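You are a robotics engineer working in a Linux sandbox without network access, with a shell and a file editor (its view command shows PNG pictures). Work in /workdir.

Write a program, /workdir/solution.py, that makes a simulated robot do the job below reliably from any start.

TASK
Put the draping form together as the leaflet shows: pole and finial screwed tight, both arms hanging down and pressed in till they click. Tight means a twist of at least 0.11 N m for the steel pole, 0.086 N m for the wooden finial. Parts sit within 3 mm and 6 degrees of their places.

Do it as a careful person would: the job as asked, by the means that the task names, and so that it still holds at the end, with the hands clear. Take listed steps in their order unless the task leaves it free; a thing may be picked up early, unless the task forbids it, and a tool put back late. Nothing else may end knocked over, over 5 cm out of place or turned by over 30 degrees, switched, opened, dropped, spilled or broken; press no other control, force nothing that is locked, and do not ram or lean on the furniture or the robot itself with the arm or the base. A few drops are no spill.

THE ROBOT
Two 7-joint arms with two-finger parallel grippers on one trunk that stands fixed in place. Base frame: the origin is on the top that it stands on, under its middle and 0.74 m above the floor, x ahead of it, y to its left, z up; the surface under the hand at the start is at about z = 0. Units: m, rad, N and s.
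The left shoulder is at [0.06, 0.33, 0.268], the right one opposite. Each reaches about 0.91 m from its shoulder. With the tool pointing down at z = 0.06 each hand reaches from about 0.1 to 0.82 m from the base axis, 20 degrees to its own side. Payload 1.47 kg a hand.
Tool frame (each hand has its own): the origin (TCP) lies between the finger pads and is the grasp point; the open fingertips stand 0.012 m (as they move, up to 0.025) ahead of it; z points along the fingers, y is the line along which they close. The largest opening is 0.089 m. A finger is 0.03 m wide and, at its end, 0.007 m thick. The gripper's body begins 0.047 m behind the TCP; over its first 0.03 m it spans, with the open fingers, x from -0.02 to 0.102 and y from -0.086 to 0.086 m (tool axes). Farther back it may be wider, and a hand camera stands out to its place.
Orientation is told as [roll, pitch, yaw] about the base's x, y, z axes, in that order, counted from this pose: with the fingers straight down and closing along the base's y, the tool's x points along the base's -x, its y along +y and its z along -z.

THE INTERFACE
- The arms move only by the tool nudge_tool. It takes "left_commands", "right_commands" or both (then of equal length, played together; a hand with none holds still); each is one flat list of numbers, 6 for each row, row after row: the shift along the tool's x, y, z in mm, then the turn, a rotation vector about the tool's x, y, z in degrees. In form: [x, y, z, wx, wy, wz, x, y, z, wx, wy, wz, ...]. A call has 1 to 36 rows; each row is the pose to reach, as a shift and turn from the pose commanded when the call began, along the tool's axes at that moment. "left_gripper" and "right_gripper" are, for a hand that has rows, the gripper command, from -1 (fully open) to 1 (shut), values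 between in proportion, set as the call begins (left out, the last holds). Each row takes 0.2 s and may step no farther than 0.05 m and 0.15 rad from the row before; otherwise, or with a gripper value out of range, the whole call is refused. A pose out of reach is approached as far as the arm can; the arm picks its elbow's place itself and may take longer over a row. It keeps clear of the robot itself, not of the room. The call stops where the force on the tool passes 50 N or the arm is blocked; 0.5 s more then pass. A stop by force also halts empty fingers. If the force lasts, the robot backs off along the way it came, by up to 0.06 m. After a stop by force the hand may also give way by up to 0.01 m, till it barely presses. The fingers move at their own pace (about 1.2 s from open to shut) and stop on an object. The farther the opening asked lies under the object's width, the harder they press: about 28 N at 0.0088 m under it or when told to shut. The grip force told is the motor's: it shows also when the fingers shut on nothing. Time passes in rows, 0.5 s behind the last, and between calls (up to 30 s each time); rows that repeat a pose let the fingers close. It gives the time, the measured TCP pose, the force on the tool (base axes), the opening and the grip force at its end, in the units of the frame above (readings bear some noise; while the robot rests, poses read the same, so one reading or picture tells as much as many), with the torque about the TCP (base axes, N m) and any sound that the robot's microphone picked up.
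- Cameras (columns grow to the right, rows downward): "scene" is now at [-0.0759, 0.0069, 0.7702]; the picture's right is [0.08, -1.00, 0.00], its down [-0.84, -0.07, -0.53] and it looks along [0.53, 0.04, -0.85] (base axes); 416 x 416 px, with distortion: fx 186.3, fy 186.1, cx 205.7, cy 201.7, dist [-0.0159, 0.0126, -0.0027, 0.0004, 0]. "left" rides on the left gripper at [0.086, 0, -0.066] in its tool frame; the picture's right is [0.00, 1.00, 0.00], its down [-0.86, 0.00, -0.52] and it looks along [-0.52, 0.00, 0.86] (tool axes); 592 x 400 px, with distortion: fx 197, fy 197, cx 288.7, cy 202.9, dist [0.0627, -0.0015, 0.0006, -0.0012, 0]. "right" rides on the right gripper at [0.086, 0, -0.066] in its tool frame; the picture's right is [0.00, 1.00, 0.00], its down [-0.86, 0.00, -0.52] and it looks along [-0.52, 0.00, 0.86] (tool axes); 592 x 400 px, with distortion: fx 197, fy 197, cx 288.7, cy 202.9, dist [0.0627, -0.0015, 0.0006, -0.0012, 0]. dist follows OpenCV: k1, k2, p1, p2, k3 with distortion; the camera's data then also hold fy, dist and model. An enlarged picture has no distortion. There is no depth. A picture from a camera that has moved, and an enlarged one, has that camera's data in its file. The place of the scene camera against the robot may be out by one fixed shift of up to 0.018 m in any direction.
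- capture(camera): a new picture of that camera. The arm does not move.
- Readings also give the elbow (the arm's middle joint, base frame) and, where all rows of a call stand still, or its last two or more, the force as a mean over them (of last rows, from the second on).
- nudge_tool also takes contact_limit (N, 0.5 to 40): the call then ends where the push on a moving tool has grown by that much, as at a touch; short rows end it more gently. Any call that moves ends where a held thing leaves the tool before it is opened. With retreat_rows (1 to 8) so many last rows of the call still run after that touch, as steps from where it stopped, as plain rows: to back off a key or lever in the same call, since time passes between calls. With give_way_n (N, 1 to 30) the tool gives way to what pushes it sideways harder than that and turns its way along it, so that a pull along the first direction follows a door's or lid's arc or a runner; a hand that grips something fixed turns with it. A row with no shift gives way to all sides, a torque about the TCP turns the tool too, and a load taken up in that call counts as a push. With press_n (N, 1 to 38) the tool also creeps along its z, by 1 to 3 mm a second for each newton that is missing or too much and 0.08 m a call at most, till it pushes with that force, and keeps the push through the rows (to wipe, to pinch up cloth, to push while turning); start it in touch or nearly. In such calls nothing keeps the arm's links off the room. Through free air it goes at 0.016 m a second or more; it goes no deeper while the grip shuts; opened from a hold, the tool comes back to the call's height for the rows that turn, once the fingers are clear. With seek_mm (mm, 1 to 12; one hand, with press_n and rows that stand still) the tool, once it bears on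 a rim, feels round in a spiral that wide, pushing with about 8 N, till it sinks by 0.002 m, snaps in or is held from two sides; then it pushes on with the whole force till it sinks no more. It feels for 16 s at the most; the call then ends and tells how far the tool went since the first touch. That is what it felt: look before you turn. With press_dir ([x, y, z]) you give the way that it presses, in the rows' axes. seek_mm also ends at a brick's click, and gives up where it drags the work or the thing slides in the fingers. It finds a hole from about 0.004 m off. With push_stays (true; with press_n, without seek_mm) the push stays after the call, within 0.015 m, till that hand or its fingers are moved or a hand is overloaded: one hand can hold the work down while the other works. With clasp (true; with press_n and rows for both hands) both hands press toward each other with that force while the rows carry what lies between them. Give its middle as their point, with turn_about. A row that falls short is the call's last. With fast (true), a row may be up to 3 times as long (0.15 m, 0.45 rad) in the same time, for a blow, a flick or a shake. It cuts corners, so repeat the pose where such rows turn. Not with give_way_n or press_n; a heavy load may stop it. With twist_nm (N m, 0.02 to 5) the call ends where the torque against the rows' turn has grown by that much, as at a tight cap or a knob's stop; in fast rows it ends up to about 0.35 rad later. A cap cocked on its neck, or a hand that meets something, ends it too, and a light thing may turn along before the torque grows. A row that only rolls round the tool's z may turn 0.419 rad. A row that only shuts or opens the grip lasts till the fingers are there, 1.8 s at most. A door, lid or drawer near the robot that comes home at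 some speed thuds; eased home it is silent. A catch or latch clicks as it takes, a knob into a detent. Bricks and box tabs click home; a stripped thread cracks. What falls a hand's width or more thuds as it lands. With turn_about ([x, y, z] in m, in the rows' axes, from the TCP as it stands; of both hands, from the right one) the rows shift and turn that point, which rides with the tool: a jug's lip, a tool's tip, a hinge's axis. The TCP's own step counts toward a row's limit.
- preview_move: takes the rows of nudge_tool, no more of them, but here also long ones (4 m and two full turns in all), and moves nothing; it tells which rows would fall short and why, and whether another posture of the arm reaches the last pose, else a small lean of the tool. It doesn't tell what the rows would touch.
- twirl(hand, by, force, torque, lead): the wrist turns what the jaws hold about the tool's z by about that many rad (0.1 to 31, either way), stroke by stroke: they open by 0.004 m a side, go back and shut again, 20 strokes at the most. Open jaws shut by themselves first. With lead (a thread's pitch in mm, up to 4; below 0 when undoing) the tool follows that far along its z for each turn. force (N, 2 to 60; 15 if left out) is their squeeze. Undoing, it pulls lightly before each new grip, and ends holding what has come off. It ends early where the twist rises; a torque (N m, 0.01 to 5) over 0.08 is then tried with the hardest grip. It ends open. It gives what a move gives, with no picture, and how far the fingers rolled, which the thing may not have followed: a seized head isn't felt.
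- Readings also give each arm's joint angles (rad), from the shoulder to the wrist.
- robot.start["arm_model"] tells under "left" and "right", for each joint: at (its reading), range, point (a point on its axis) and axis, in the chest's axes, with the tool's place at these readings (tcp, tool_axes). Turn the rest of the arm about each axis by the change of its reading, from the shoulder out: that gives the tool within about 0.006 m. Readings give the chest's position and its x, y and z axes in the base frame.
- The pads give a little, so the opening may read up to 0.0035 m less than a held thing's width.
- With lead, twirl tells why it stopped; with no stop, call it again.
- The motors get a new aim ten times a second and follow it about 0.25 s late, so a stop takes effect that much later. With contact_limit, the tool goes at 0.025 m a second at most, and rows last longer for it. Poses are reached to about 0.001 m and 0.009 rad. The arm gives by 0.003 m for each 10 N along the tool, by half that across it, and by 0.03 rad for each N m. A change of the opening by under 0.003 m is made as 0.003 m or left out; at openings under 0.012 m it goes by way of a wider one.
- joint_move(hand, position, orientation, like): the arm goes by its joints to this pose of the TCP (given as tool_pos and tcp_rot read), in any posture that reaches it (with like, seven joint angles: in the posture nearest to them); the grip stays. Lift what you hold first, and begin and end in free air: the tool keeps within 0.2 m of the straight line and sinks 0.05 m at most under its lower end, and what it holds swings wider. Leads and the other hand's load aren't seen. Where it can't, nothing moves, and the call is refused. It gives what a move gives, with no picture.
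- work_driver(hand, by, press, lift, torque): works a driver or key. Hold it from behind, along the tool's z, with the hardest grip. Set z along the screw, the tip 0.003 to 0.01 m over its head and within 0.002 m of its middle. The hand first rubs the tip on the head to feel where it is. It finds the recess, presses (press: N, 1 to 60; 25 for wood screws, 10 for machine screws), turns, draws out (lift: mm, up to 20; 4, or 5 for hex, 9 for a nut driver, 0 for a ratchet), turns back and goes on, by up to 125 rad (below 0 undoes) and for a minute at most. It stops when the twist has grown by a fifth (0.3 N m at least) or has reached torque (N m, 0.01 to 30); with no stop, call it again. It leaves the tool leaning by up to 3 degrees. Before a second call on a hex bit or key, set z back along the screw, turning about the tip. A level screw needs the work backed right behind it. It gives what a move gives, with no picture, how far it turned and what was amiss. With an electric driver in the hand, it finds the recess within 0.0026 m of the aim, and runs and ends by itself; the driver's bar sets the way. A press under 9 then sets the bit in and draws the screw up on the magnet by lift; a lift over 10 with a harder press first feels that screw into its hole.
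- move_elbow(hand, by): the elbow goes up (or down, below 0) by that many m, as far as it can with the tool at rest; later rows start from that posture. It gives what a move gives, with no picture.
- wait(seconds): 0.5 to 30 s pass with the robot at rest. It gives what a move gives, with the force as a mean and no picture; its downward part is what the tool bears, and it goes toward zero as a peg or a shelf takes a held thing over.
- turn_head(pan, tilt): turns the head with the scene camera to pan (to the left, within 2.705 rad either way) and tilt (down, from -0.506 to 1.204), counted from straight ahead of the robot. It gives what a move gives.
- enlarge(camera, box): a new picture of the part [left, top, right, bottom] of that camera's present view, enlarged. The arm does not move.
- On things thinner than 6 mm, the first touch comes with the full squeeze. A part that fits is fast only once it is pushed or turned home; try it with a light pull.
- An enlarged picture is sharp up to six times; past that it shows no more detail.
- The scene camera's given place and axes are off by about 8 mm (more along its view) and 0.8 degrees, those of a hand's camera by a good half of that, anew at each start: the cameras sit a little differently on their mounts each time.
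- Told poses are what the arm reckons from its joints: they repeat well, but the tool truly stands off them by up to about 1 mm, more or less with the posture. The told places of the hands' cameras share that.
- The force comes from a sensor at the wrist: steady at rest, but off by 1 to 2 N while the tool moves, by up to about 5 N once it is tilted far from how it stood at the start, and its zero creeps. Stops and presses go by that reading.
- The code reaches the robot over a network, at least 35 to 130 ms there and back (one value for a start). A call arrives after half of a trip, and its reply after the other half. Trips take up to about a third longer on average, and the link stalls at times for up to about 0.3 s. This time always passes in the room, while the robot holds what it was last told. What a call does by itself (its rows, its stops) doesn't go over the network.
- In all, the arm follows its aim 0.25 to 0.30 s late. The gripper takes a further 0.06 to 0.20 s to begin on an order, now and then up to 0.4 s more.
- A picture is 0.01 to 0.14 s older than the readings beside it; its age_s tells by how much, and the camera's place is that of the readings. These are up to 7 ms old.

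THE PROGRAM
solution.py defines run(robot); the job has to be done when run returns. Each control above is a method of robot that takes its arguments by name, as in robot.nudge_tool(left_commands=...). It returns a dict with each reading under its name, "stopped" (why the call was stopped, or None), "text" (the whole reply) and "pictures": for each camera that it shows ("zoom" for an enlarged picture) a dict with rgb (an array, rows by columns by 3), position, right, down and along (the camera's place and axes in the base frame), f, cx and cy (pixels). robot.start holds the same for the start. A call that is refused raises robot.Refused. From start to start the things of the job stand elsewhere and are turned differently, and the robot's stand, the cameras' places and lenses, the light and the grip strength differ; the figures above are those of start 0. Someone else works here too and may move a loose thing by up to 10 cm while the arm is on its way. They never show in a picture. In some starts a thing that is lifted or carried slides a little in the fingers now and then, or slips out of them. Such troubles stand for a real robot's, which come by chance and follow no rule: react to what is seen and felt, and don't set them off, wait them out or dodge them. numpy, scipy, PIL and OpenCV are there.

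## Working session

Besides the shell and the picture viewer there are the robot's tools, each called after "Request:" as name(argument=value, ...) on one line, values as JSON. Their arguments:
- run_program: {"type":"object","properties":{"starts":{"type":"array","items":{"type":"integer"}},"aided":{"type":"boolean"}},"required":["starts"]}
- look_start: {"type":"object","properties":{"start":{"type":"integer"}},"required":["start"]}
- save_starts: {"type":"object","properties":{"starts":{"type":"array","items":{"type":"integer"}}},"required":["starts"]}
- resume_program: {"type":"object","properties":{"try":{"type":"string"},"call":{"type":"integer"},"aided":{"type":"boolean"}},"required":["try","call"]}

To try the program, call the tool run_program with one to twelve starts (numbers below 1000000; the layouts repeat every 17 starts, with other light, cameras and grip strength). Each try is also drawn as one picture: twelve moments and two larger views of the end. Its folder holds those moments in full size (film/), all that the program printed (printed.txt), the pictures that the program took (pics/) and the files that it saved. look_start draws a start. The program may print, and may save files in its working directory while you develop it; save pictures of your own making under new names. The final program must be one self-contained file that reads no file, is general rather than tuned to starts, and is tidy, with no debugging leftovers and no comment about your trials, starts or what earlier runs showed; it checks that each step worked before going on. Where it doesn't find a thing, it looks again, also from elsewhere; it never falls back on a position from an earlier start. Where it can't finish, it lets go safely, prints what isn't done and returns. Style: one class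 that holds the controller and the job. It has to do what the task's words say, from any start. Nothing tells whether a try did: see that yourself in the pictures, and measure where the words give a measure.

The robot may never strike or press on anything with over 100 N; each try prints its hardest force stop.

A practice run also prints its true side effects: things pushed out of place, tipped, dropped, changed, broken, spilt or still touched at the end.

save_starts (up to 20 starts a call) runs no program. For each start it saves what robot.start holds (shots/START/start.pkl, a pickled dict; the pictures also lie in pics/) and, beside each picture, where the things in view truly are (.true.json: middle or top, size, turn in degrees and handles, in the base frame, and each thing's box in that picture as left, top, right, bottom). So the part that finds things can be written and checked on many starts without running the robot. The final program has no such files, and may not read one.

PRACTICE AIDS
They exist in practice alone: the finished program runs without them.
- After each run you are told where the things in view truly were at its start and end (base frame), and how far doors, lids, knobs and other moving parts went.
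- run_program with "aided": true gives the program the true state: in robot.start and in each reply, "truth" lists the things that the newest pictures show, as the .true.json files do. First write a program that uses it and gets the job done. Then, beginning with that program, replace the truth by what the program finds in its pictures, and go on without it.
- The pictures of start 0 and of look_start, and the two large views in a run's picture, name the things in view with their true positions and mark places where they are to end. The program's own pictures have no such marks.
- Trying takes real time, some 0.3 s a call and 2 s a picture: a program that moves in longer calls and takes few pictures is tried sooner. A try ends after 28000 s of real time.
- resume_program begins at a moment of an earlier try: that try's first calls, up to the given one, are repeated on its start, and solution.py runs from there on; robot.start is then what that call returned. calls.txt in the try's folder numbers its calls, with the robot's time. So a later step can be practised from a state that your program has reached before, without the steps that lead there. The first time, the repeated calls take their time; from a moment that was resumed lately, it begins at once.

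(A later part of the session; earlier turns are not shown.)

```bash
cd /workdir; cat src/00_head.py src/05_shapes.py src/07_parts.py src/10_class.py
```

```text
"""Puts the draping form together: pole, pincushion, cage, torso, neck plate, finial and both arms."""
from types import SimpleNamespace

import cv2
import numpy as np
from scipy import ndimage
from scipy.spatial.transform import Rotation

HANDS = ('left', 'right')
OTHER = {'left': 'right', 'right': 'left'}
X, Y, Z = np.eye(3)
DEG = np.pi / 180
MM = 1e-3
FULL_OPENING = 0.089
PLAY = 0.012


# Poses are 4 x 4 matrices; lengths are in metres and angles in radians.

def unit(vector):
    vector = np.asarray(vector, float)
    return vector / np.maximum(np.linalg.norm(vector, axis=-1, keepdims=True), 1e-12)


def shift(*offset):
    pose = np.eye(4)
    pose[:3, 3] = offset[0] if len(offset) == 1 else offset
    return pose


def turn(rotation_vector):
    pose = np.eye(4)
    pose[:3, :3] = Rotation.from_rotvec(np.array(rotation_vector, float)).as_matrix()
    return pose


def frame(origin, z_axis, y_hint):
    """The pose with this origin and z axis whose y axis lies nearest to the hint."""
    pose = shift(origin)
    pose[:3, 2] = unit(z_axis)
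    pose[:3, 0] = unit(np.cross(y_hint, pose[:3, 2]))
    pose[:3, 1] = np.cross(pose[:3, 2], pose[:3, 0])
    return pose


def inverse(pose):
    return np.linalg.inv(pose)


def place(pose, points):
    return np.asarray(points, float) @ pose[:3, :3].T + pose[:3, 3]


def rotation_vector(pose):
    return Rotation.from_matrix(pose[..., :3, :3]).as_rotvec()


def heading(angle):
    return np.array([np.cos(angle), np.sin(angle), 0.0])


def bearing(vector):
    return float(np.arctan2(vector[1], vector[0]))


def roll_pitch_yaw(pose):
    yaw = bearing(pose[:3, 0])
    rest = turn(-Z * yaw) @ pose
    return [bearing((rest[1, 1], -rest[1, 2])), bearing((rest[0, 0], -rest[2, 0])), yaw]


def angle_between(first, second):
    return float(np.arccos(np.clip(unit(first) @ unit(second), -1, 1)))


def blend(first, second, share):
    """The pose that share of the straight way from the first pose to the second."""
    step = inverse(first) @ second
    return first @ shift(step[:3, 3] * share) @ turn(rotation_vector(step) * share)


def cylinder(low, high, radius, pose=np.eye(4)):
    """A solid for collision checks: its pose, half sizes and the rounding of its upright edges."""
    return pose @ shift(0, 0, (low + high) / 2), (0, 0, (high - low) / 2), radius


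def box(low, high, pose=np.eye(4)):
    low, high = np.array(low, float), np.array(high, float)
    return pose @ shift((low + high) / 2), tuple((high - low) / 2), 0


def fingertip_reach(opening):
    """How far the fingertips stand ahead of the TCP; they swing forward as they close."""
    return 0.012 + 0.055 * (np.sqrt(1 - ((opening / 2 - 0.009) / 0.055) ** 2) - 0.764)


FINGERS_DOWN = np.diag([-1.0, 1.0, -1.0, 1.0])
HAND_CAMERA = frame((0.086, 0, -0.066), (-0.5183, 0, 0.8552), (-0.8552, 0, -0.5183))

# The right arm as balls (link, x, y, z, radius), stretched upward and counted from its shoulder.
ARM_BALLS = np.array([
    (0, 0, 0, -.24, .064), (0, 0, 0, -.16, .052), (1, 0, 0, -.08, .052), (1, 0, 0, 0, .06), (1, 0, .05, 0, .055),
    (2, 0, .097, 0, .058), (2, 0, .097, .06, .052), (2, 0, .095, .125, .056), (2, 0, .05, .135, .048),
    (2, 0, 0, .15, .052), (3, .005, 0, .22, .05), (3, .0525, 0, .293, .058), (4, .0525, -.075, .293, .056),
    (4, .015, -.08, .345, .05), (4, -.025, -.07, .39, .053), (4, -.025, 0, .41, .052), (5, -.025, 0, .47, .048),
    (5, -.025, -.005, .525, .048), (5, -.025, -.05, .575, .041), (5, -.025, -.06, .6355, .042),
    (6, -.025, 0, .6355, .047), (6, -.065, 0, .655, .05), (6, -.101, 0, .635, .047), (6, -.101, 0, .69, .045)])

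# The gripper's body, camera and fittings as balls (x, y, z, radius) in the tool frame.
HAND_BALLS = np.array(
    [(0, y, -.067, .027) for y in (-.028, 0, .028)] + [(0, y, -.098, .033) for y in (-.022, .022)]
    + [(0, y, -.132, .038) for y in (-.014, .014)] + [(0, y, -.165, .04) for y in (-.012, .012)]
    + [(.091, 0, -.08, .019), (.07, 0, -.096, .011), (.05, 0, -.11, .012)]
    + [(-.044, y, z, .015) for y in (-.008, .008) for z in (-.088, -.107)])

# The post that carries the head.
POST = [cylinder(0, .09, .055), box((-.16, -.036, .08), (.062, .036, .11)),
        box((-.018, -.018, 0), (.018, .018, .66), shift(0, 0, .1) @ turn(-Y * 13.5 * DEG)),
        box((-.22, -.08, .68), (-.04, .08, .86))]



def loft(rings, crease=30 * DEG):
    """A skin over closed rings of points: its triangles, and its edges with the normals on either side."""
    rings = np.asarray(rings, float)
    after = np.roll(rings, -1, axis=1)
    normals = unit(np.cross(after[1:] - rings[:-1], rings[1:] - after[:-1]))
    triangles = np.concatenate([np.stack([rings[:-1], after[:-1], after[1:]], 2),
                                np.stack([rings[:-1], after[1:], rings[1:]], 2)]).reshape(-1, 3, 3)
    edges = np.concatenate([np.stack([rings[1:-1], after[1:-1], normals[:-1], normals[1:]], 2),
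                            np.stack([rings[:-1], rings[1:], np.roll(normals, 1, axis=1), normals], 2)]).reshape(-1, 4, 3)
    return SimpleNamespace(triangles=triangles, edges=edges,
                           sharp=(edges[:, 2] * edges[:, 3]).sum(axis=1) < np.cos(crease))


def lathe(profile, pose=np.eye(4), sides=32, crease=30 * DEG):
    """A turned shape from (radius, height) pairs in mm, listed from the bottom outward and up."""
    angles = np.arange(sides) * 2 * np.pi / sides
    return loft([place(pose, np.c_[radius * np.cos(angles), radius * np.sin(angles), np.full(sides, height)] * MM)
                 for radius, height in profile], crease)


def slab(low, high, pose=np.eye(4)):
    """A box between two corners given in mm."""
    corners = np.array([(low[0], low[1]), (high[0], low[1]), (high[0], high[1]), (low[0], high[1])], float)
    middle = np.tile(corners.mean(axis=0), (4, 1))
    return loft([place(pose, np.c_[ring, np.full(4, height)] * MM)
                 for ring, height in ((middle, low[2]), (corners, low[2]), (corners, high[2]), (middle, high[2]))])


def joined(*skins):
    return SimpleNamespace(**{field: np.concatenate([getattr(skin, field) for skin in skins])
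                              for field in ('triangles', 'edges', 'sharp')})

def moved(skin, pose):
    edges = np.concatenate([place(pose, skin.edges[:, :2]), skin.edges[:, 2:] @ pose[:3, :3].T], axis=1)
    return SimpleNamespace(triangles=place(pose, skin.triangles), edges=edges, sharp=skin.sharp)


def rod(start, end, radius):
    start, end = np.array(start, float), np.array(end, float)
    length = np.linalg.norm(end - start)
    return lathe([(radius, 0), (radius, length)], frame(start * MM, end - start, (.3, 1, 0)), sides=6, crease=np.pi)


def hoop(radius, height, across, upward, sides=32):
    angles = np.arange(10) * np.pi / 4
    return lathe(np.c_[radius + across * np.cos(angles), height + upward * np.sin(angles)], sides=sides, crease=np.pi)


def torso_body():
    """The torso's skin: oval sections with the bust on the side of -y."""
    angles = np.arange(36) * np.pi / 18
    rings = []
    for z, width, depth in (
            (0, 0, 0), (0, 55.8, 39.4), (20, 57.7, 40.7), (40, 54.2, 37.9), (60, 48.1, 33.3), (85, 39.8, 27.1),
            (100, 40.1, 27.8), (120, 44.5, 31), (131, 46.9, 32.6), (142, 48.8, 34.2), (153, 50.2, 34.9),
            (165, 51.7, 32.9), (185, 52.3, 26.4), (200, 50.8, 21.5), (209, 39, 18.6), (215, 24.6, 18.4),
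            (221, 18, 17.9), (230, 17.3, 17.3), (245.3, 17, 17), (245.3, 0, 0)):
        x, y = width * np.cos(angles), depth * np.sin(angles)
        bust = 12.6 * np.exp(-((np.abs(x) - 20.2) / 14.75) ** 2 - ((z - 142.7) / 17.55) ** 2)
        rings.append(np.c_[x, y - bust * (y < 0), np.full(len(x), z)] * MM)
    return loft(rings, 50 * DEG)


def circle_of_balls(count, distance, height, radius):
    return [(*(distance * heading(2 * np.pi * index / count) + height * Z), radius) for index in range(count)]


def part(skins, solids, balls=(), colour='steel', grain=3, rests=(np.eye(4),), period=360):
    """A thing: its looks, its solids for keeping clear of it, and balls round it for when it is carried.

    The grain is how finely it is searched for, in mm. It can come to rest in the attitudes of rests, and
    upright it looks the same again after a turn by the period, in degrees."""
    skin = joined(*skins)
    points = np.unique(skin.triangles.reshape(-1, 3).round(4), axis=0)
    first, second, third = skin.triangles.transpose(1, 0, 2)
    areas = np.linalg.norm(np.cross(second - first, third - first), axis=1)
    random = np.random.default_rng(0)
    chosen = skin.triangles[random.choice(len(areas), 48, p=areas / areas.sum())]
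    middle = (points.min(axis=0) + points.max(axis=0)) / 2
    return SimpleNamespace(
        skin=skin, solids=solids, balls=balls, colour=colour, grain=grain * MM, rests=rests, period=period * DEG,
        points=points, middle=middle, radius=np.linalg.norm(points - middle, axis=1).max(),
        samples=np.einsum('nk,nka->na', random.dirichlet((1, 1, 1), 48), chosen))


def tipped(*angles):
    return [turn(Y * angle * DEG) for angle in angles]


# Colours as the logarithms of red over green, blue over green and green, less those of the table; and their spreads.
COLOURS = {
    'table': ((0, 0, -.1), (.055, .035, .45)), 'linen': ((.21, -.28, .1), (.11, .06, .45)),
    'paper': ((.21, -.14, .35), (.055, .04, .3)), 'wood': ((.47, -.36, -.55), (.12, .14, .55)),
    'brass': ((.44, -1.15, -.1), (.14, .28, .7)), 'velvet': ((1.05, 0, -.85), (.25, .13, .5)),
    'iron': ((.15, -.1, -1), (.07, .06, .4)), 'steel': ((.1, -.06, -.4), (.1, .07, .7))}

TABLE_SIZE = np.array([1.4, 0.85])
LEAN = shift(0, -.0965, .007) @ turn(-X * 30 * DEG)
SOCKETS = [turn(Z * side) @ frame((.064, 0, .186), -X, Y) for side in (0, np.pi)]
LIMB = shift(0, 0, -.0129) @ turn(Y * 86.8 * DEG)
PARTS = {
    'foot': part(
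        [lathe([(0, 0), (69.5, 0), (69.5, 6.5), (46.3, 13.6), (20.6, 18.4), (18.3, 22.2), (15.1, 29.7), (0, 29.7)],
               sides=48, crease=50 * DEG), lathe([(4, 29.7), (4, 39), (3, 42.5), (0, 42.5)], sides=16, crease=50 * DEG)],
        [cylinder(0, .012, .07), cylinder(0, .018, .05), cylinder(0, .043, .02)], colour='iron', grain=5, period=0),
    'pole': part(
        [lathe([(0, 0), (12.4, 0), (12.4, 15), (7.5, 15), (7.5, 124.5), (5, 124.5), (5, 202.8), (3.5, 205.3), (0, 205.3)],
               sides=24, crease=50 * DEG)],
        [cylinder(0, .015, .0125), cylinder(0, .125, .0075), cylinder(0, .206, .005)],
        [(0, 0, .01, .014)] + [(0, 0, z, .009) for z in np.arange(.035, .2, .02)], rests=tipped(0, 92.3), period=0),
    'ring': part(
        [lathe([(9, 7), (9, 0), (27.1, 0), (27.1, 7), (9, 7)]), hoop(18.1, 13.4, 9.4, 10.9)],
        [cylinder(0, .024, .0275)], circle_of_balls(8, .016, .012, .013), 'velvet', rests=tipped(0, 180), period=0),
    'cage': part(
        [lathe([(5.6, 70), (5.6, 62.2), (12.1, 62.2), (12.1, 78), (6.8, 78), (5.6, 76.8), (5.6, 70)], sides=24, crease=40 * DEG),
         hoop(46.6, 57.5, 2, 2), hoop(56.8, 1.9, 2, 2)]
        + [rod(inner * heading(angle) + high * Z, outer * heading(angle) + low * Z, 1.9)
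           for angle in np.arange(6) * np.pi / 3 for inner, high, outer, low in ((11, 66.2, 46.6, 57.5), (46.6, 57.5, 56.8, 1.9))],
        [cylinder(0, .03, .059), cylinder(0, .062, .053), cylinder(0, .078, .0125)],
        circle_of_balls(10, .041, .014, .02) + circle_of_balls(8, .033, .046, .02), period=60),
    'plate': part(
        [lathe([(3.5, 4), (3.5, 0), (18.6, 0), (16.5, 8.3), (15.8, 9), (4.1, 9), (3.5, 8.4), (3.5, 4)], crease=35 * DEG)],
        [cylinder(0, .009, .0187)], circle_of_balls(6, .012, .005, .008), 'brass', 2, tipped(0, 180), 0),
    'finial': part(
        [lathe([(3.4, 8), (3.4, 1), (4.1, 0), (9, 0), (9.6, .6), (7, 10.1), (12, 16), (13.55, 23.1), (11.6, 31.1),
                (7, 35.5), (3.85, 38.6), (2, 41.3), (0, 41.8)], crease=42 * DEG)],
        [cylinder(0, .042, .007), cylinder(0, .01, .0096), cylinder(.014, .034, .0136)],
        [(0, 0, .006, .011), (0, 0, .025, .017)], 'wood', 2, tipped(0, 80, 133), 0),
    'torso': part(
        [torso_body(), lathe([(2.9, 245.3), (2.9, 260.5), (1.6, 262), (0, 262)], sides=12, crease=60 * DEG)]
        + [lathe([(0, 8), (4.25, 8), (4.25, 1), (5, 0), (13.6, 0), (14.2, 2), (16.5, 8), (16.5, 22)], socket) for socket in SOCKETS],
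        [(shift(0, 0, .03), (.017, 0, .03), .041), (shift(0, 0, .09), (.014, 0, .03), .033),
         (shift(0, -.005, .145), (.014, 0, .027), .041), (shift(0, 0, .191), (.042, 0, .02), .028),
         cylinder(.2, .246, .0185), cylinder(.24, .262, .003)],
        [(x, 0, z, radius) for side in (-1, 1) for x, z, radius in (
            (side * .02, .04, .042), (side * .012, .09, .033), (side * .015, .14, .045), (side * .04, .187, .03))]
        + [(0, 0, .232, .023)] + [(1.7 * x, y, z, r) for x, y, z, r in circle_of_balls(8, .024, .014, .018)],
        'linen', 6),
    'arm': part(
        [lathe([(0, -169), (6.85, -169), (9.6, -130), (10.75, -105), (10.5, -85), (12.05, -45), (13.2, -15), (13.4, 2),
                (12.8, 5.5), (11.5, 9), (7.9, 13.2), (4.3, 15.2), (0, 15.9)], LIMB, sides=24, crease=50 * DEG),
         lathe([(10.8, -4.1), (10.8, 0), (4, 0), (4, 7.7), (2.8, 9.1), (0, 9.1)], sides=20, crease=50 * DEG)],
        [cylinder(-.085, .016, .0133, LIMB), cylinder(-.169, -.085, .011, LIMB), cylinder(-.004, .009, .006)],
        [(*place(LIMB, (0, 0, z)), .014) for z in np.linspace(-.16, .003, 9)] + [(0, 0, .003, .008)], 'linen', 5,
        [turn(Y * -2.1 * DEG) @ turn(X * roll * DEG) @ turn(Y * 3.2 * DEG) for roll in (-30, 30)]),
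    'block': part([slab((-60, -35, 0), (60, 35, 16))], [box((-.06, -.035, 0), (.06, .035, .0145)),
                                                       box((-.04, -.01, 0), (.045, .01, .03))], colour='wood', grain=4, period=180),
    'leaflet': part([slab((-210, 0, 0), (210, 4, 297), LEAN), slab((-210, -90, 0), (210, 96, 3))],
                    [box((-.215, -.008, -.01), (.215, .02, .3), LEAN), box((-.215, -.02, 0), (.215, .1, .13))],
                    colour='paper', grain=14),
    'outline': SimpleNamespace(solids=[cylinder(0, .39, .072), cylinder(0, .47, .02)]),
}
THINGS = ('foot', 'leaflet', 'torso', 'block', 'pole', 'cage', 'ring', 'finial', 'plate', 'arm 1', 'arm 2')
ORDER = ('pole', 'ring', 'cage', 'torso', 'plate', 'finial', 'arm 1', 'arm 2')
TOP_HEAVY = ('pole', 'torso')
VANTAGES = (('scene', None), ('left', (.2, .08, 0)), ('left', (.25, .32, 0)), ('left', (.45, .1, 0)),
            ('right', (.2, -.15, 0)), ('right', (.45, -.25, 0)))

# Where a part that lies on its side is held to tip it up: height along its axis, width, and depth behind the fingertips.
TIPPING = {'finial': (.023, .027, .006), 'pole': (.08, .015, .005), 'ring': (.012, .054, .008), 'plate': (.004, .036, .005)}


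AROUND = np.arange(24) * np.pi / 12


def grip(height, width, depth, tilt=0, aside=0, turns=AROUND, penalty=0, at=np.eye(4)):
    """Ways to hold a thing, from all the sides in turns, at a point that lies depth behind the fingertips.

    The hand leans by tilt, camera up if that is positive; aside moves the point along the pads to their lower edge."""
    tool = shift(0, 0, height) @ FINGERS_DOWN @ turn(Y * tilt * DEG) @ shift(
        aside * np.sign(tilt), 0, depth - fingertip_reach(width))
    return SimpleNamespace(tools=np.array([at @ turn(Z * angle) @ tool for angle in turns]), width=width, penalty=penalty)


GRIPS = {
    'pole': [grip(.2053, .010, .038)],
    'collar': [grip(.0105, .025, .005, tilt, .009) for tilt in (-42, -52, 60, 72)],
    'ring': [grip(.012, .054, .006, -41, .006), grip(.012, .054, .006, 61, .004)],
    'cage': [grip(.0735, .024, .0045, tilt, .008, AROUND[::4]) for tilt in (35, -35, 50)],
    'torso': [grip(.2453, .034, .022)] + [grip(.235, .034, .010, tilt, .004, penalty=1) for tilt in (30, -30)],
    'plate': [grip(.009, .036, .0075)] + [grip(.0045, .036, .001, tilt, .011, penalty=8) for tilt in (25, -25, 40, -40)],
    'finial': [grip(.023, .027, .015)],
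    'stop': [grip(.187, 0, 0, side * tilt, -.015 * (tilt < 90), [np.pi * (side < 0)], at=turn(Z * angle) @ shift(.049, 0, 0))
             for tilt in (50, 70, 90) for side in (1, -1) for angle in AROUND if abs(np.sin(angle)) > 0.7],
    'neck': [grip(.2453 - abs(tilt) * 6e-5, .037, .011, tilt, turns=np.array([-90, 90]) * DEG + skew * DEG, penalty=abs(skew) / 15)
             for tilt in (0, 30, -30, 55, -55, 80, -80) for skew in (0, 15, -15, 30, -30)],
    'shoulder': [grip(-.003, .026, .007, side * tilt, -.005 * np.cos(tilt * DEG), [np.pi * (side < 0)], (90 - tilt) / 20,
                      at=frame((0, 0, -.0129), X, Y)) for tilt in (90, 70, 50) for side in (1, -1)],
    'limb': [grip(0, .023, .008, turns=[0], at=shift(place(LIMB, (0, 0, -.08))))],
}

# For a disc that lies upside down: how one hand picks it up, and how the other takes it over from the far side.
TURNOVERS = {'ring': (grip(.012, .054, .009, at=shift(0, 0, .024) @ turn(X * np.pi)), grip(.012, .054, .009, turns=[np.pi / 2])),
             'plate': (grip(.009, .036, .0075, at=shift(0, 0, .009) @ turn(X * np.pi)), grip(.009, .036, .0075, turns=[np.pi / 2]))}

POLE_SHOULDER = 0.1095
THREADS = {'pole': 0.0034, 'finial': 0.006}

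# For each part of the stack: what it sits on and how high, and how far above its seat it meets that part's tip.
SEATS = {'pole': ('foot', .030, .0125), 'ring': ('pole', .015, .1903), 'cage': ('pole', .0623, .0808),
         'torso': ('pole', .1403, .065), 'plate': ('torso', .2453, .0167), 'finial': ('torso', .2543, .0077)}



class Setback(Exception):
    """A step did not work out as it should."""


class DrapingFormJob:
    """Sees, plans and moves both arms to put the draping form together."""

    def __init__(self, robot):
        self.robot = robot
        self.now = {key: value for key, value in robot.start.items() if key != 'pictures'}
        self.random = np.random.default_rng(0)
        self.arms = {hand: self.read_arm(hand) for hand in HANDS}
        self.aims = {hand: self.tool(hand) for hand in HANDS}
        self.mounts = {camera: np.eye(4) for camera in (*HANDS, 'scene')}
        self.lenses = dict(robot.start['pictures'])
        self.things = {}
        self.form = ['foot']
        self.held = {hand: None for hand in HANDS}
        self.girths = {hand: 0.0 for hand in HANDS}
        self.table = np.eye(4)
        self.walls = []
        self.lost = set()
        self.dropped = set()
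        self.overviews = {}
        self.hints = {hand: self.joints(hand) for hand in HANDS}
        self.pressing = None
        self.berths = dict(self.aims)
        self.shunned = {hand: [] for hand in HANDS}

    def note(self, *words):
        pass

    @staticmethod
    def kind(name):
        return PARTS[name.split()[0]]
```

```bash
cd /workdir; cat src/40_handling.py
```

```text
    # ---- Taking and setting down ----

    def holder(self, name):
        return next((hand for hand in HANDS if self.held[hand] and self.held[hand][0] == name), None)

    def park(self, hand, avoid=None):
        """Takes a hand up to its own side, clear of any balls to avoid; a load is kept as level as it is."""
        spots = np.array([(.2, .56, .5), (.27, .5, .5), (.33, .42, .52), (.3, .33, .56), (.05, .64, .5), (-.12, .6, .5)])
        spots[:, 1] *= np.sign(self.arms[hand].points[0, 1])
        situation = self.situation(hand)
        if avoid is not None:
            situation.other = np.vstack([situation.other[0], avoid[0]]), np.r_[situation.other[1], avoid[1] + 0.01]
        if (np.linalg.norm(self.tool(hand)[:3, 3] - spots, axis=1).min() > 0.01
                or self.room(situation, self.joints(hand)[None])[0] < -0.005):
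            attitude = shift(-self.tool(hand)[:3, 3]) @ self.tool(hand) if self.held[hand] else FINGERS_DOWN
            tracks = [[shift(spot) @ turn(Z * angle) @ attitude] for spot in spots for angle in AROUND[::3]]
            if self.go_to_best(hand, tracks, [situation], np.repeat(np.arange(len(spots)), 8)) is None and avoid is not None:
                self.park(hand)

    def descents(self, hand, tools, top, touching, **changes):
        """Tracks that come straight down to these tool poses from a height, and their situations."""
        heights = np.linspace(top, 0, int(top / 0.05) + 2)
        close = self.situation(hand, touching=(*touching, 'table'), **changes)
        return (np.array([[shift(0, 0, height) @ tool for height in heights] for tool in tools]),
                [self.situation(hand, **changes)] + [close] * (len(heights) - 1))

    def pick_plan(self, hand, name, grip, **changes):
        return self.descents(hand, self.things[name] @ grip.tools, self.lift(name), [name],
                             opening=grip.width + PLAY, load=None, **changes)

    def lift(self, name):
        """How far a thing has to be lifted to come free; a cage that has fallen round the pole has to clear its tip."""
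        return 0.25 if name == 'cage' and np.linalg.norm((self.things[name] - self.things['foot'])[:2, 3]) < 0.065 else 0.075

    def pick_options(self, name, grips, **changes):
        """The hands and grips that can take a thing, each with its cost, the cheapest first."""
        options = [(grip.penalty + self.rate(hand, *self.pick_plan(hand, name, grip, other=None, **changes))[1].min(), hand, grip)
                   for hand in HANDS for grip in grips]
        return sorted((option for option in options if np.isfinite(option[0])), key=lambda option: option[0])

    def seat(self, name):
        """Where a part of the stack belongs."""
        base, height, _ = SEATS[name]
        return self.things[base] @ shift(0, 0, height)

    def seat_plan(self, hand, name, hold, turns=AROUND, **changes):
        """Tracks that lower a part, held at the pose hold in the tool frame, onto its seat."""
        tools = [self.seat(name) @ turn(Z * angle) @ inverse(hold) for angle in turns]
        top = SEATS[name][2] + (0.09 if name == 'cage' else 0.035)
        return self.descents(hand, tools, top, self.form, load=(name, hold), things={name: None}, **changes)

    def choose_grip(self, name, grips, onward):
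        """The hand and the grip that can best take a thing and go on by the plan that onward makes for them, or None."""
        best, choice = np.inf, None
        for cost, hand, grip in self.pick_options(name, grips)[:24]:
            if cost < best - 0.5:
                cost += self.rate(hand, *onward(hand, inverse(grip.tools[0]), opening=grip.width + PLAY, other=None))[1].min()
                self.note('  option', name, hand, cost)
                if cost < best:
                    best, choice = cost, (hand, grip)
        return choice

    def bed(self, name):
        """A loose thing's pose; for an arm, a level one at its middle that does not roll with it."""
        if not name.startswith('arm'):
            return self.things[name]
        limb = self.things[name] @ LIMB
        return shift(place(limb, -0.075 * Z)) @ turn(Z * bearing(limb[:3, 2]))

    def straddle(self, hand, name, grip):
        """Puts the open fingers round a thing, after a last look at it."""
        self.set_opening(hand, grip.width + PLAY)
        index = self.approach(hand, *self.pick_plan(hand, name, grip))
        if index is None:
            raise Setback(f'the {name} is out of reach')
        views, grasp = [], inverse(self.bed(name)) @ self.things[name] @ grip.tools[index]
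        for height in (0.075, 0.035):
            self.glide(hand, shift(0, 0, height) @ self.bed(name) @ grasp, rest=1)
            views.append(self.zoom(hand, place(self.things[name], self.kind(name).points), 0.014))
            if not self.refit(name, views):
                raise Setback(f'the {name} is not where it was')
        goal = self.bed(name) @ grasp
        self.glide(hand, shift(0, 0, 0.03) @ goal)
        self.glide(hand, goal, step=0.005, rest=1, contact_limit=5)
        if self.tool(hand)[2, 3] > goal[2, 3] + 0.002:
            self.shunned[hand].append(self.joints(hand))
            raise Setback(f'the fingers were held up on their way to the {name}')
        self.steer(hand, (0, 0, 0), goal[:3, 3], 0.8 * MM)

    def clasp(self, hand, name, pose, width, excess=0.0055):
        """Shuts the fingers on a thing of about this width, which then is the hand's load."""
        self.set_opening(hand, 0)
        self.note('closed', name, self.opening(hand), self.now[hand + '_finger_force'], self.force(hand))
        if not -0.0055 < self.opening(hand) - width < excess:
            raise Setback(f'the fingers did not close on the {name} as they should')
        self.held[hand], self.girths[hand] = (name, inverse(self.tool(hand)) @ pose), self.opening(hand)

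    def take(self, hand, name, grip):
        lift = self.lift(name)
        self.straddle(hand, name, grip)
        self.clasp(hand, name, self.things[name], grip.width)
        self.things[name] = None
        self.slide(hand, lift * Z, step=0.01, rest=1)
        self.look_at_load(hand)

    def refit(self, name, views):
        """Corrects a thing's pose by close pictures; tells whether they show it there."""
        spread = {'finial': (5, 5, 1, 3, 3, 8), 'pole': (5, 5, 1, 0, 0, 2)}.get(
            name, (5, 5, .2, 0, 0, 4 * (self.kind(name).period > 0)))
        pose = self.things[name]
        guess = self.polish(views, self.loose_guess(name, pose) if name.startswith('arm') else self.guess(name, pose, spread))
        self.note('close look', name, guess.score, guess.worst, guess.count, (guess.pose - self.things[name])[:3, 3] / MM)
        if guess.worst > 0.42:
            self.things[name] = guess.pose
        return guess.worst > 0.42

    def load_pose(self, hand):
        return self.tool(hand) @ self.held[hand][1]

    def load_guess(self, hand, hold=None):
        """A guess for a load; it is free in the ways in which it can shift between the pads."""
        name, hold = self.held[hand][0], self.held[hand][1] if hold is None else hold
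        if name.startswith('arm'):
            along = place(inverse(hold @ LIMB), (0, 0, .012))[2]
            return self.guess(name, hold, (1.5, 1, 1.5, 1.5, 1.5, 5), hand=hand, pivot=hold @ LIMB @ shift(0, 0, along))
        if name == 'finial':
            return self.guess(name, hold, (1.5, .5, 1.5, 5, 2, 0), hand=hand, pivot=frame(place(hold, .023 * Z), hold[:3, 2], Y))
        return self.guess(name, hold, (2, .7, 2, .5, 2, .5), hand=hand, pivot=shift(0, 0, .012))

    def slips(self, hand, slides, swings):
        """Guesses for a load that has slid down by these ways and swung between the pads by these angles."""
        name, hold = self.held[hand]
        pivot, down = self.load_guess(hand).pivot, unit(-self.tool(hand)[2, :3] * (1, 0, 1))
        axis, swivels = Y @ pivot[:3, :3], (0, -12, 12) if name == 'finial' else [0]
        return [self.load_guess(hand, shift(down * slide) @ pivot @ turn(axis * swing * DEG) @ turn(X * swivel * DEG)
                                @ inverse(pivot) @ hold) for slide in slides for swing in swings for swivel in swivels]

    def look_at_load(self, hand):
        """Measures how the load sits in the fingers; it may have slid or swung between them."""
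        name, hold = self.held[hand]
        kind = self.kind(name)
        load = self.best_fit([self.zoom(hand, place(self.load_pose(hand), kind.points), 0.014)], self.slips(hand, (0, .004), [0]))
        if load.score < (0.8 if name == 'finial' else 0.6):
            wide = self.zoom(hand, place(self.load_pose(hand), kind.points), 0.014 + 0.5 * kind.radius)
            rival = self.best_fit([wide], self.slips(hand, (0, .008), range(-48, 49, 8 if kind.radius > 0.04 else 16)))
            self.fit([self.zoom(hand, place(self.tool(hand) @ rival.pose, kind.points), 0.014)], [rival])
            load = rival if rival.score > load.score + 0.08 else load
        self.note('load', name, load.score, load.count, (load.pose - hold)[:3, 3] / MM, rotation_vector(load.pose @ inverse(hold)) / DEG)
        if load.score < 0.3:
            raise Setback(f'the {name} cannot be seen in the fingers')
        self.held[hand] = name, load.pose

    def form_guess(self, spread):
        """All that is put together so far, as one thing to be fitted."""
        return self.joint_guess({name: self.things[name] for name in self.form}, spread)

    def move_form(self, foot):
        change = foot @ inverse(self.things['foot'])
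        self.things.update({name: change @ self.things[name] for name in self.form})

    def form_points(self):
        return np.concatenate([place(self.things[name], self.kind(name).points) for name in self.form])

    def look_at_form(self, hand):
        form = self.form_guess((4, 4, .2, 0, 0, 0))
        self.fit([self.zoom(hand, self.form_points())], [form], (30, 20, 14, 8, 4, 2.5))
        self.note('form', form.score, form.count, (form.pose - self.things['foot'])[:3, 3] / MM)
        if form.score < 0.4:
            raise Setback('the form is not where it was')
        self.move_form(form.pose)

    def line_up(self, hand, views):
        """Measures the load and what it goes on in the same pictures."""
        name, hold = self.held[hand]
        on_torso = 'torso' in self.form
        load = self.load_guess(hand)
        base = self.upper_guess((1, 1, .5, 1, 1, 3)) if on_torso else self.form_guess((1.5, 1.5, .3, 0, 0, 0))
        self.fit(views[:1], [base], (30, 20, 14, 8))
        self.fit(views, [load, base], (20, 14, 8, 4, 2.5))
        self.note('line up', name, load.score, load.count, (load.pose - hold)[:3, 3] / MM, base.score, base.count, (base.pose - self.things[base.names[0]])[:3, 3] / MM)
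        if min(base.score, load.score) < 0.3:
            raise Setback(f'the {name} cannot be lined up with the form')
        self.held[hand] = name, load.pose
        (self.move_upper if on_torso else self.move_form)(base.pose)

    def gap(self, hand):
        """How high the load is over its seat."""
        return self.load_pose(hand)[2, 3] - self.seat(self.held[hand][0])[2, 3]

    def mouth(self, hand):
        """The point of the load that meets the pole or the stud first, in the load's own frame."""
        return Z * (0.062 if self.held[hand][0] == 'cage' else 0)

    def upright(self, hand, spot):
        """The tool's pose that has the load standing upright at a spot."""
        return frame(spot, Z, self.load_pose(hand)[:3, 1]) @ inverse(self.held[hand][1])

    def hover(self, hand, height, aside=np.zeros(3)):
        """Brings the load upright over its seat, at this height."""
        name, hold = self.held[hand]
        target = place(self.seat(name), height * Z) + aside
        self.glide(hand, self.upright(hand, target), step=0.01, rest=1)
        self.steer(hand, place(hold, self.mouth(hand)), target + self.mouth(hand))

    def lower(self, hand, height, aside):
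        """Lowers the load along its seat's axis to this height over the seat; tells whether it was held up."""
        name, mouth = self.held[hand][0], self.mouth(hand)
        way = place(self.seat(name), mouth + height * Z) + aside - place(self.load_pose(hand), mouth)
        way[:2] *= 0.7
        stopped = self.slide(hand, way, step=0.003, rest=2, contact_limit=7)['stopped']
        return bool(stopped) or self.gap(hand) > height + 0.0015

    def feel_down(self, hand, low, play):
        """Lowers the load to within the play of a height. It eases away from what presses on it sideways,
        and where it is held up it tries a little to each side."""
        unloaded, aside, centre, misses = self.force(hand), np.zeros(3), np.zeros(3), 0
        phase, deepest = self.random.uniform(0, 2 * np.pi), self.gap(hand)
        for _ in range(30):
            height = max(self.gap(hand) - 0.02, low)
            held_up = self.lower(hand, height, aside)
            push = (self.force(hand) - unloaded) * (1, 1, 0)
            self.note('lowered', self.held[hand][0], held_up, self.gap(hand) / MM, self.force(hand) - unloaded, aside[:2] / MM, (self.load_pose(hand) - self.seat(self.held[hand][0]))[:2, 3] / MM)
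            if self.gap(hand) < low + play and (held_up or height == low):
                return
            if self.gap(hand) < deepest - 0.004:
                deepest, centre, misses = self.gap(hand), aside, 0
            if np.linalg.norm(push) > 1.5:
                aside = aside + unit(push) * (0.3 + 0.15 * np.linalg.norm(push)) * MM
            elif held_up and misses < 6:
                aside, misses = centre + 2.2 * MM * heading(phase + AROUND[[0, 12, 4, 16, 8, 20]][misses]), misses + 1
                self.slide(hand, 2 * MM * Z)
                self.hover(hand, self.gap(hand), aside)
            elif held_up:
                break
        raise Setback(f'the {self.held[hand][0]} did not go down on to its seat')

    def let_go(self, hand, rise):
        name = self.held[hand][0]
        self.things[name], self.held[hand] = self.load_pose(hand), None
        self.set_opening(hand, self.opening(hand) + PLAY + 0.002)
        self.slide(hand, rise * Z, rest=1)

    def resting(self, name, pose, spot):
        """The thing turned as in this pose, lying on the table with its middle over a spot."""
        kind = self.kind(name)
        return shift(*(spot[:2] - place(pose, kind.middle)[:2]), -place(pose, kind.points)[:, 2].min()) @ pose

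    def fallen(self, name, pose):
        """Where to look first for a thing that was lost at this pose."""
        kind = self.kind(name)
        rest = max(kind.rests, key=lambda rest: rest[2, :3] @ pose[2, :3])
        return self.resting(name, turn(Z * (bearing(pose[:3, 0]) - bearing(rest[:3, 0]))) @ rest, place(pose, kind.middle))

    def free_spots(self, name, start, count=6):
        """Places on the table with much room round them, also once the form stands; the nearer to the start the better."""
        spots = np.array([(x, y, 0.02) for x in np.arange(.18, .62, .03) for y in np.arange(-.42, .43, .03)])
        scenery = self.scenery({name: None, 'outline': self.things['foot']})
        tall = self.distances(spots + 0.12 * Z, scenery)[:, scenery.names != 'table'].min(axis=1)
        low = self.distances(spots, scenery)[:, scenery.names != 'table'].min(axis=1)
        bases = np.min([np.linalg.norm((spots - arm.points[0])[:, :2], axis=1) for arm in self.arms.values()], axis=0)
        ways = np.linalg.norm((spots - start)[:, :2], axis=1)
        merit = np.minimum(low, 0.12) + np.minimum(tall, 0.16) + np.minimum(bases, 0.3) - 0.1 * ways
        merit -= 0.5 * np.maximum(np.linalg.norm(spots - self.things['foot'][:3, 3], axis=1) - 0.27, 0)
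        merit[(low < 0.045) | (ways < 0.06) | ~self.on_table(spots, 0.14)] = -np.inf
        chosen = []
        while len(chosen) < count and np.isfinite(merit.max()):
            chosen.append(spots[merit.argmax()])
            merit[np.linalg.norm(spots - chosen[-1], axis=1) < 0.09] = -np.inf
        return chosen

    @staticmethod
    def above_table(tool, width):
        """Whether the corners of the pads stay off the table."""
        corners = [(x, y * (width / 2 + 0.007), fingertip_reach(width)) for x in (-.015, .015) for y in (-1, 1)]
        return place(tool, corners)[:, 2].min() > 1.4 * MM

    def landing_plan(self, hand, name, hold, rests, spots, **changes):
        """Tracks that set a load down on one of the spots, in one of the attitudes of rests."""
        if not self.kind(name).period:
            hold = frame(hold[:3, 3], hold[:3, 2], Y)
        rests = [rest for rest in rests if self.above_table(self.resting(name, rest, Z) @ inverse(hold), changes['opening'])]
        tools = [self.resting(name, turn(Z * angle) @ rest, spot) @ inverse(hold)
                 for rest in rests for spot in spots for angle in AROUND[::2]]
        tracks, situations = self.descents(hand, tools, 0.06, [], load=(name, hold), things={name: None}, **changes)
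        return tracks.reshape(-1, len(situations), 4, 4), situations

    def put_down(self, hand, rests):
        """Sets the load down on a free spot, in one of the attitudes of rests; the more upright the better."""
        name, hold = self.held[hand]
        kind = self.kind(name)
        tracks, situations = self.landing_plan(hand, name, hold, rests, self.free_spots(name, self.load_pose(hand)[:3, 3]),
                                               opening=self.opening(hand) + PLAY)
        index = self.approach(hand, tracks, situations, 4 * np.arccos(np.clip(tracks[:, -1, 2] @ hold[:, 2], -1, 1)))
        if index is None:
            raise Setback(f'no place was found for the {name}')
        self.glide(hand, shift(0, 0, 0.02) @ tracks[index][-1], rest=1)
        self.look_at_load(hand)
        if self.load_pose(hand)[2, 2] > 0.9:
            self.glide(hand, self.upright(hand, self.load_pose(hand)[:3, 3]), rest=1)
        self.slide(hand, -Z * (place(self.load_pose(hand), kind.points)[:, 2].min() + 0.5 * MM),
                   step=0.003, rest=1, contact_limit=4)
        self.note('set down', name, place(self.load_pose(hand), kind.points)[:, 2].min() / MM, self.force(hand), self.load_pose(hand)[:3, 2])
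        self.let_go(hand, 0.06)
        if not self.refit(name, [self.zoom(hand, place(self.things[name], kind.points), 0.014)]):
            self.inspect(name)

    def relocate(self, name, grips, rests):
        """Moves a thing to a free spot, into one of the attitudes of rests; tells whether any of the grips allowed that."""
        spots = self.free_spots(name, self.things[name][:3, 3])
        lying = self.resting(name, self.things[name], Z)
        choice = self.choose_grip(name, [grip for grip in grips if self.above_table(lying @ grip.tools[0], grip.width)],
                                  lambda hand, hold, **changes: self.landing_plan(hand, name, hold, rests, spots, **changes))
        if choice is not None:
            self.take(choice[0], name, choice[1])
            self.put_down(choice[0], rests)
        return choice is not None

    def side_grips(self, name, leans, change=0, depth=None):
        """Grips across a part that lies on its side, for a hand that then tips it up by the change, in degrees."""
        pose, (height, width, usual) = self.things[name], TIPPING[name]
        level = shift(place(pose, height * Z)) @ turn(Z * bearing(pose[:3, 2]))
        ends_low = abs(change - angle_between(pose[:3, 2], Z) / DEG) > 15
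        grips = []
        for lean in leans:
            aside = np.clip((abs(lean) - abs(lean - change) * ends_low) / 50, -1, 1) * 0.006
            penalty = abs(lean - change / 2 * (name == 'finial')) / 30
            grips += [grip(0, width, usual if depth is None else depth, side * (lean + 1e-3), offset, [np.pi * (side < 0)],
                           penalty + 150 * abs(offset - aside), at=inverse(pose) @ level)
                      for side in (1, -1) for offset in (aside, -0.01, 0.01)]
        return grips

    def rake_out(self, name):
        """Straddles a part above its middle, clear of what lies beside it, and rolls it across the table into the open."""
        middle, scenery = place(self.things[name], self.kind(name).middle), self.scenery({name: None})
        ways = np.outer((0.04, -0.04), unit(np.cross(self.things[name][:3, 2], Z)))
        rooms = self.distances(middle + ways[:, None] * np.array([.25, .5, 1])[:, None], scenery)
        way = ways[rooms[..., scenery.names != 'table'].min(axis=2).sum(axis=1).argmax()]
        choice = self.choose_grip(name, self.side_grips(name, [0], depth=-0.0035), lambda hand, hold, **changes: self.descents(
            hand, [shift(way) @ self.things[name] @ inverse(hold)], 0.06, [name], load=None, **changes))
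        if choice is not None:
            self.straddle(choice[0], name, choice[1])
            self.slide(choice[0], way, step=0.005, rest=3, contact_limit=5)
            self.slide(choice[0], 0.075 * Z, rest=1)
            self.things[name] = shift(0.8 * way) @ self.things[name]
            self.inspect(name)
        return choice is not None

    def turn_over(self, name):
        """Picks up a disc that lies upside down and passes it to the other hand, which sets it down the right way up."""
        picking, taking = TURNOVERS[name]
        for _, giver, _ in self.pick_options(name, [picking])[:1]:
            self.take(giver, name, picking)
            hold = self.held[giver][1]
            self.held[giver] = name, frame(hold[:3, 3], hold[:3, 2], Y)
            self.hand_over(giver, taking)
            self.put_down(OTHER[giver], tipped(0))

    def stand_up(self, name):
        """Tips a part that lies on its side upright, in as many regrasps as that takes; tells whether it stands."""
        tilts = [angle_between(rest[:3, 2], Z) / DEG for rest in self.kind(name).rests]
        for _ in range(6):
            tilt = angle_between(self.things[name][:3, 2], Z) / DEG
            self.note('tilt', name, tilt)
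            if tilt < 15 or name not in TIPPING:
                break
            if tilt > 165 and name in TURNOVERS:
                self.turn_over(name)
                continue
            goal, now = max(other for other in tilts if other < tilt - 15), min(tilts, key=lambda other: abs(other - tilt))
            if not (self.relocate(name, self.side_grips(name, range(0, 61, 10), tilt - goal), tipped(goal, -goal)[:1 + (goal > 0)])
                    or self.relocate(name, self.side_grips(name, range(-45, 46, 15)), tipped(now, -now))
                    or self.rake_out(name)):
                break
        return self.things[name][2, 2] > 0.96
```

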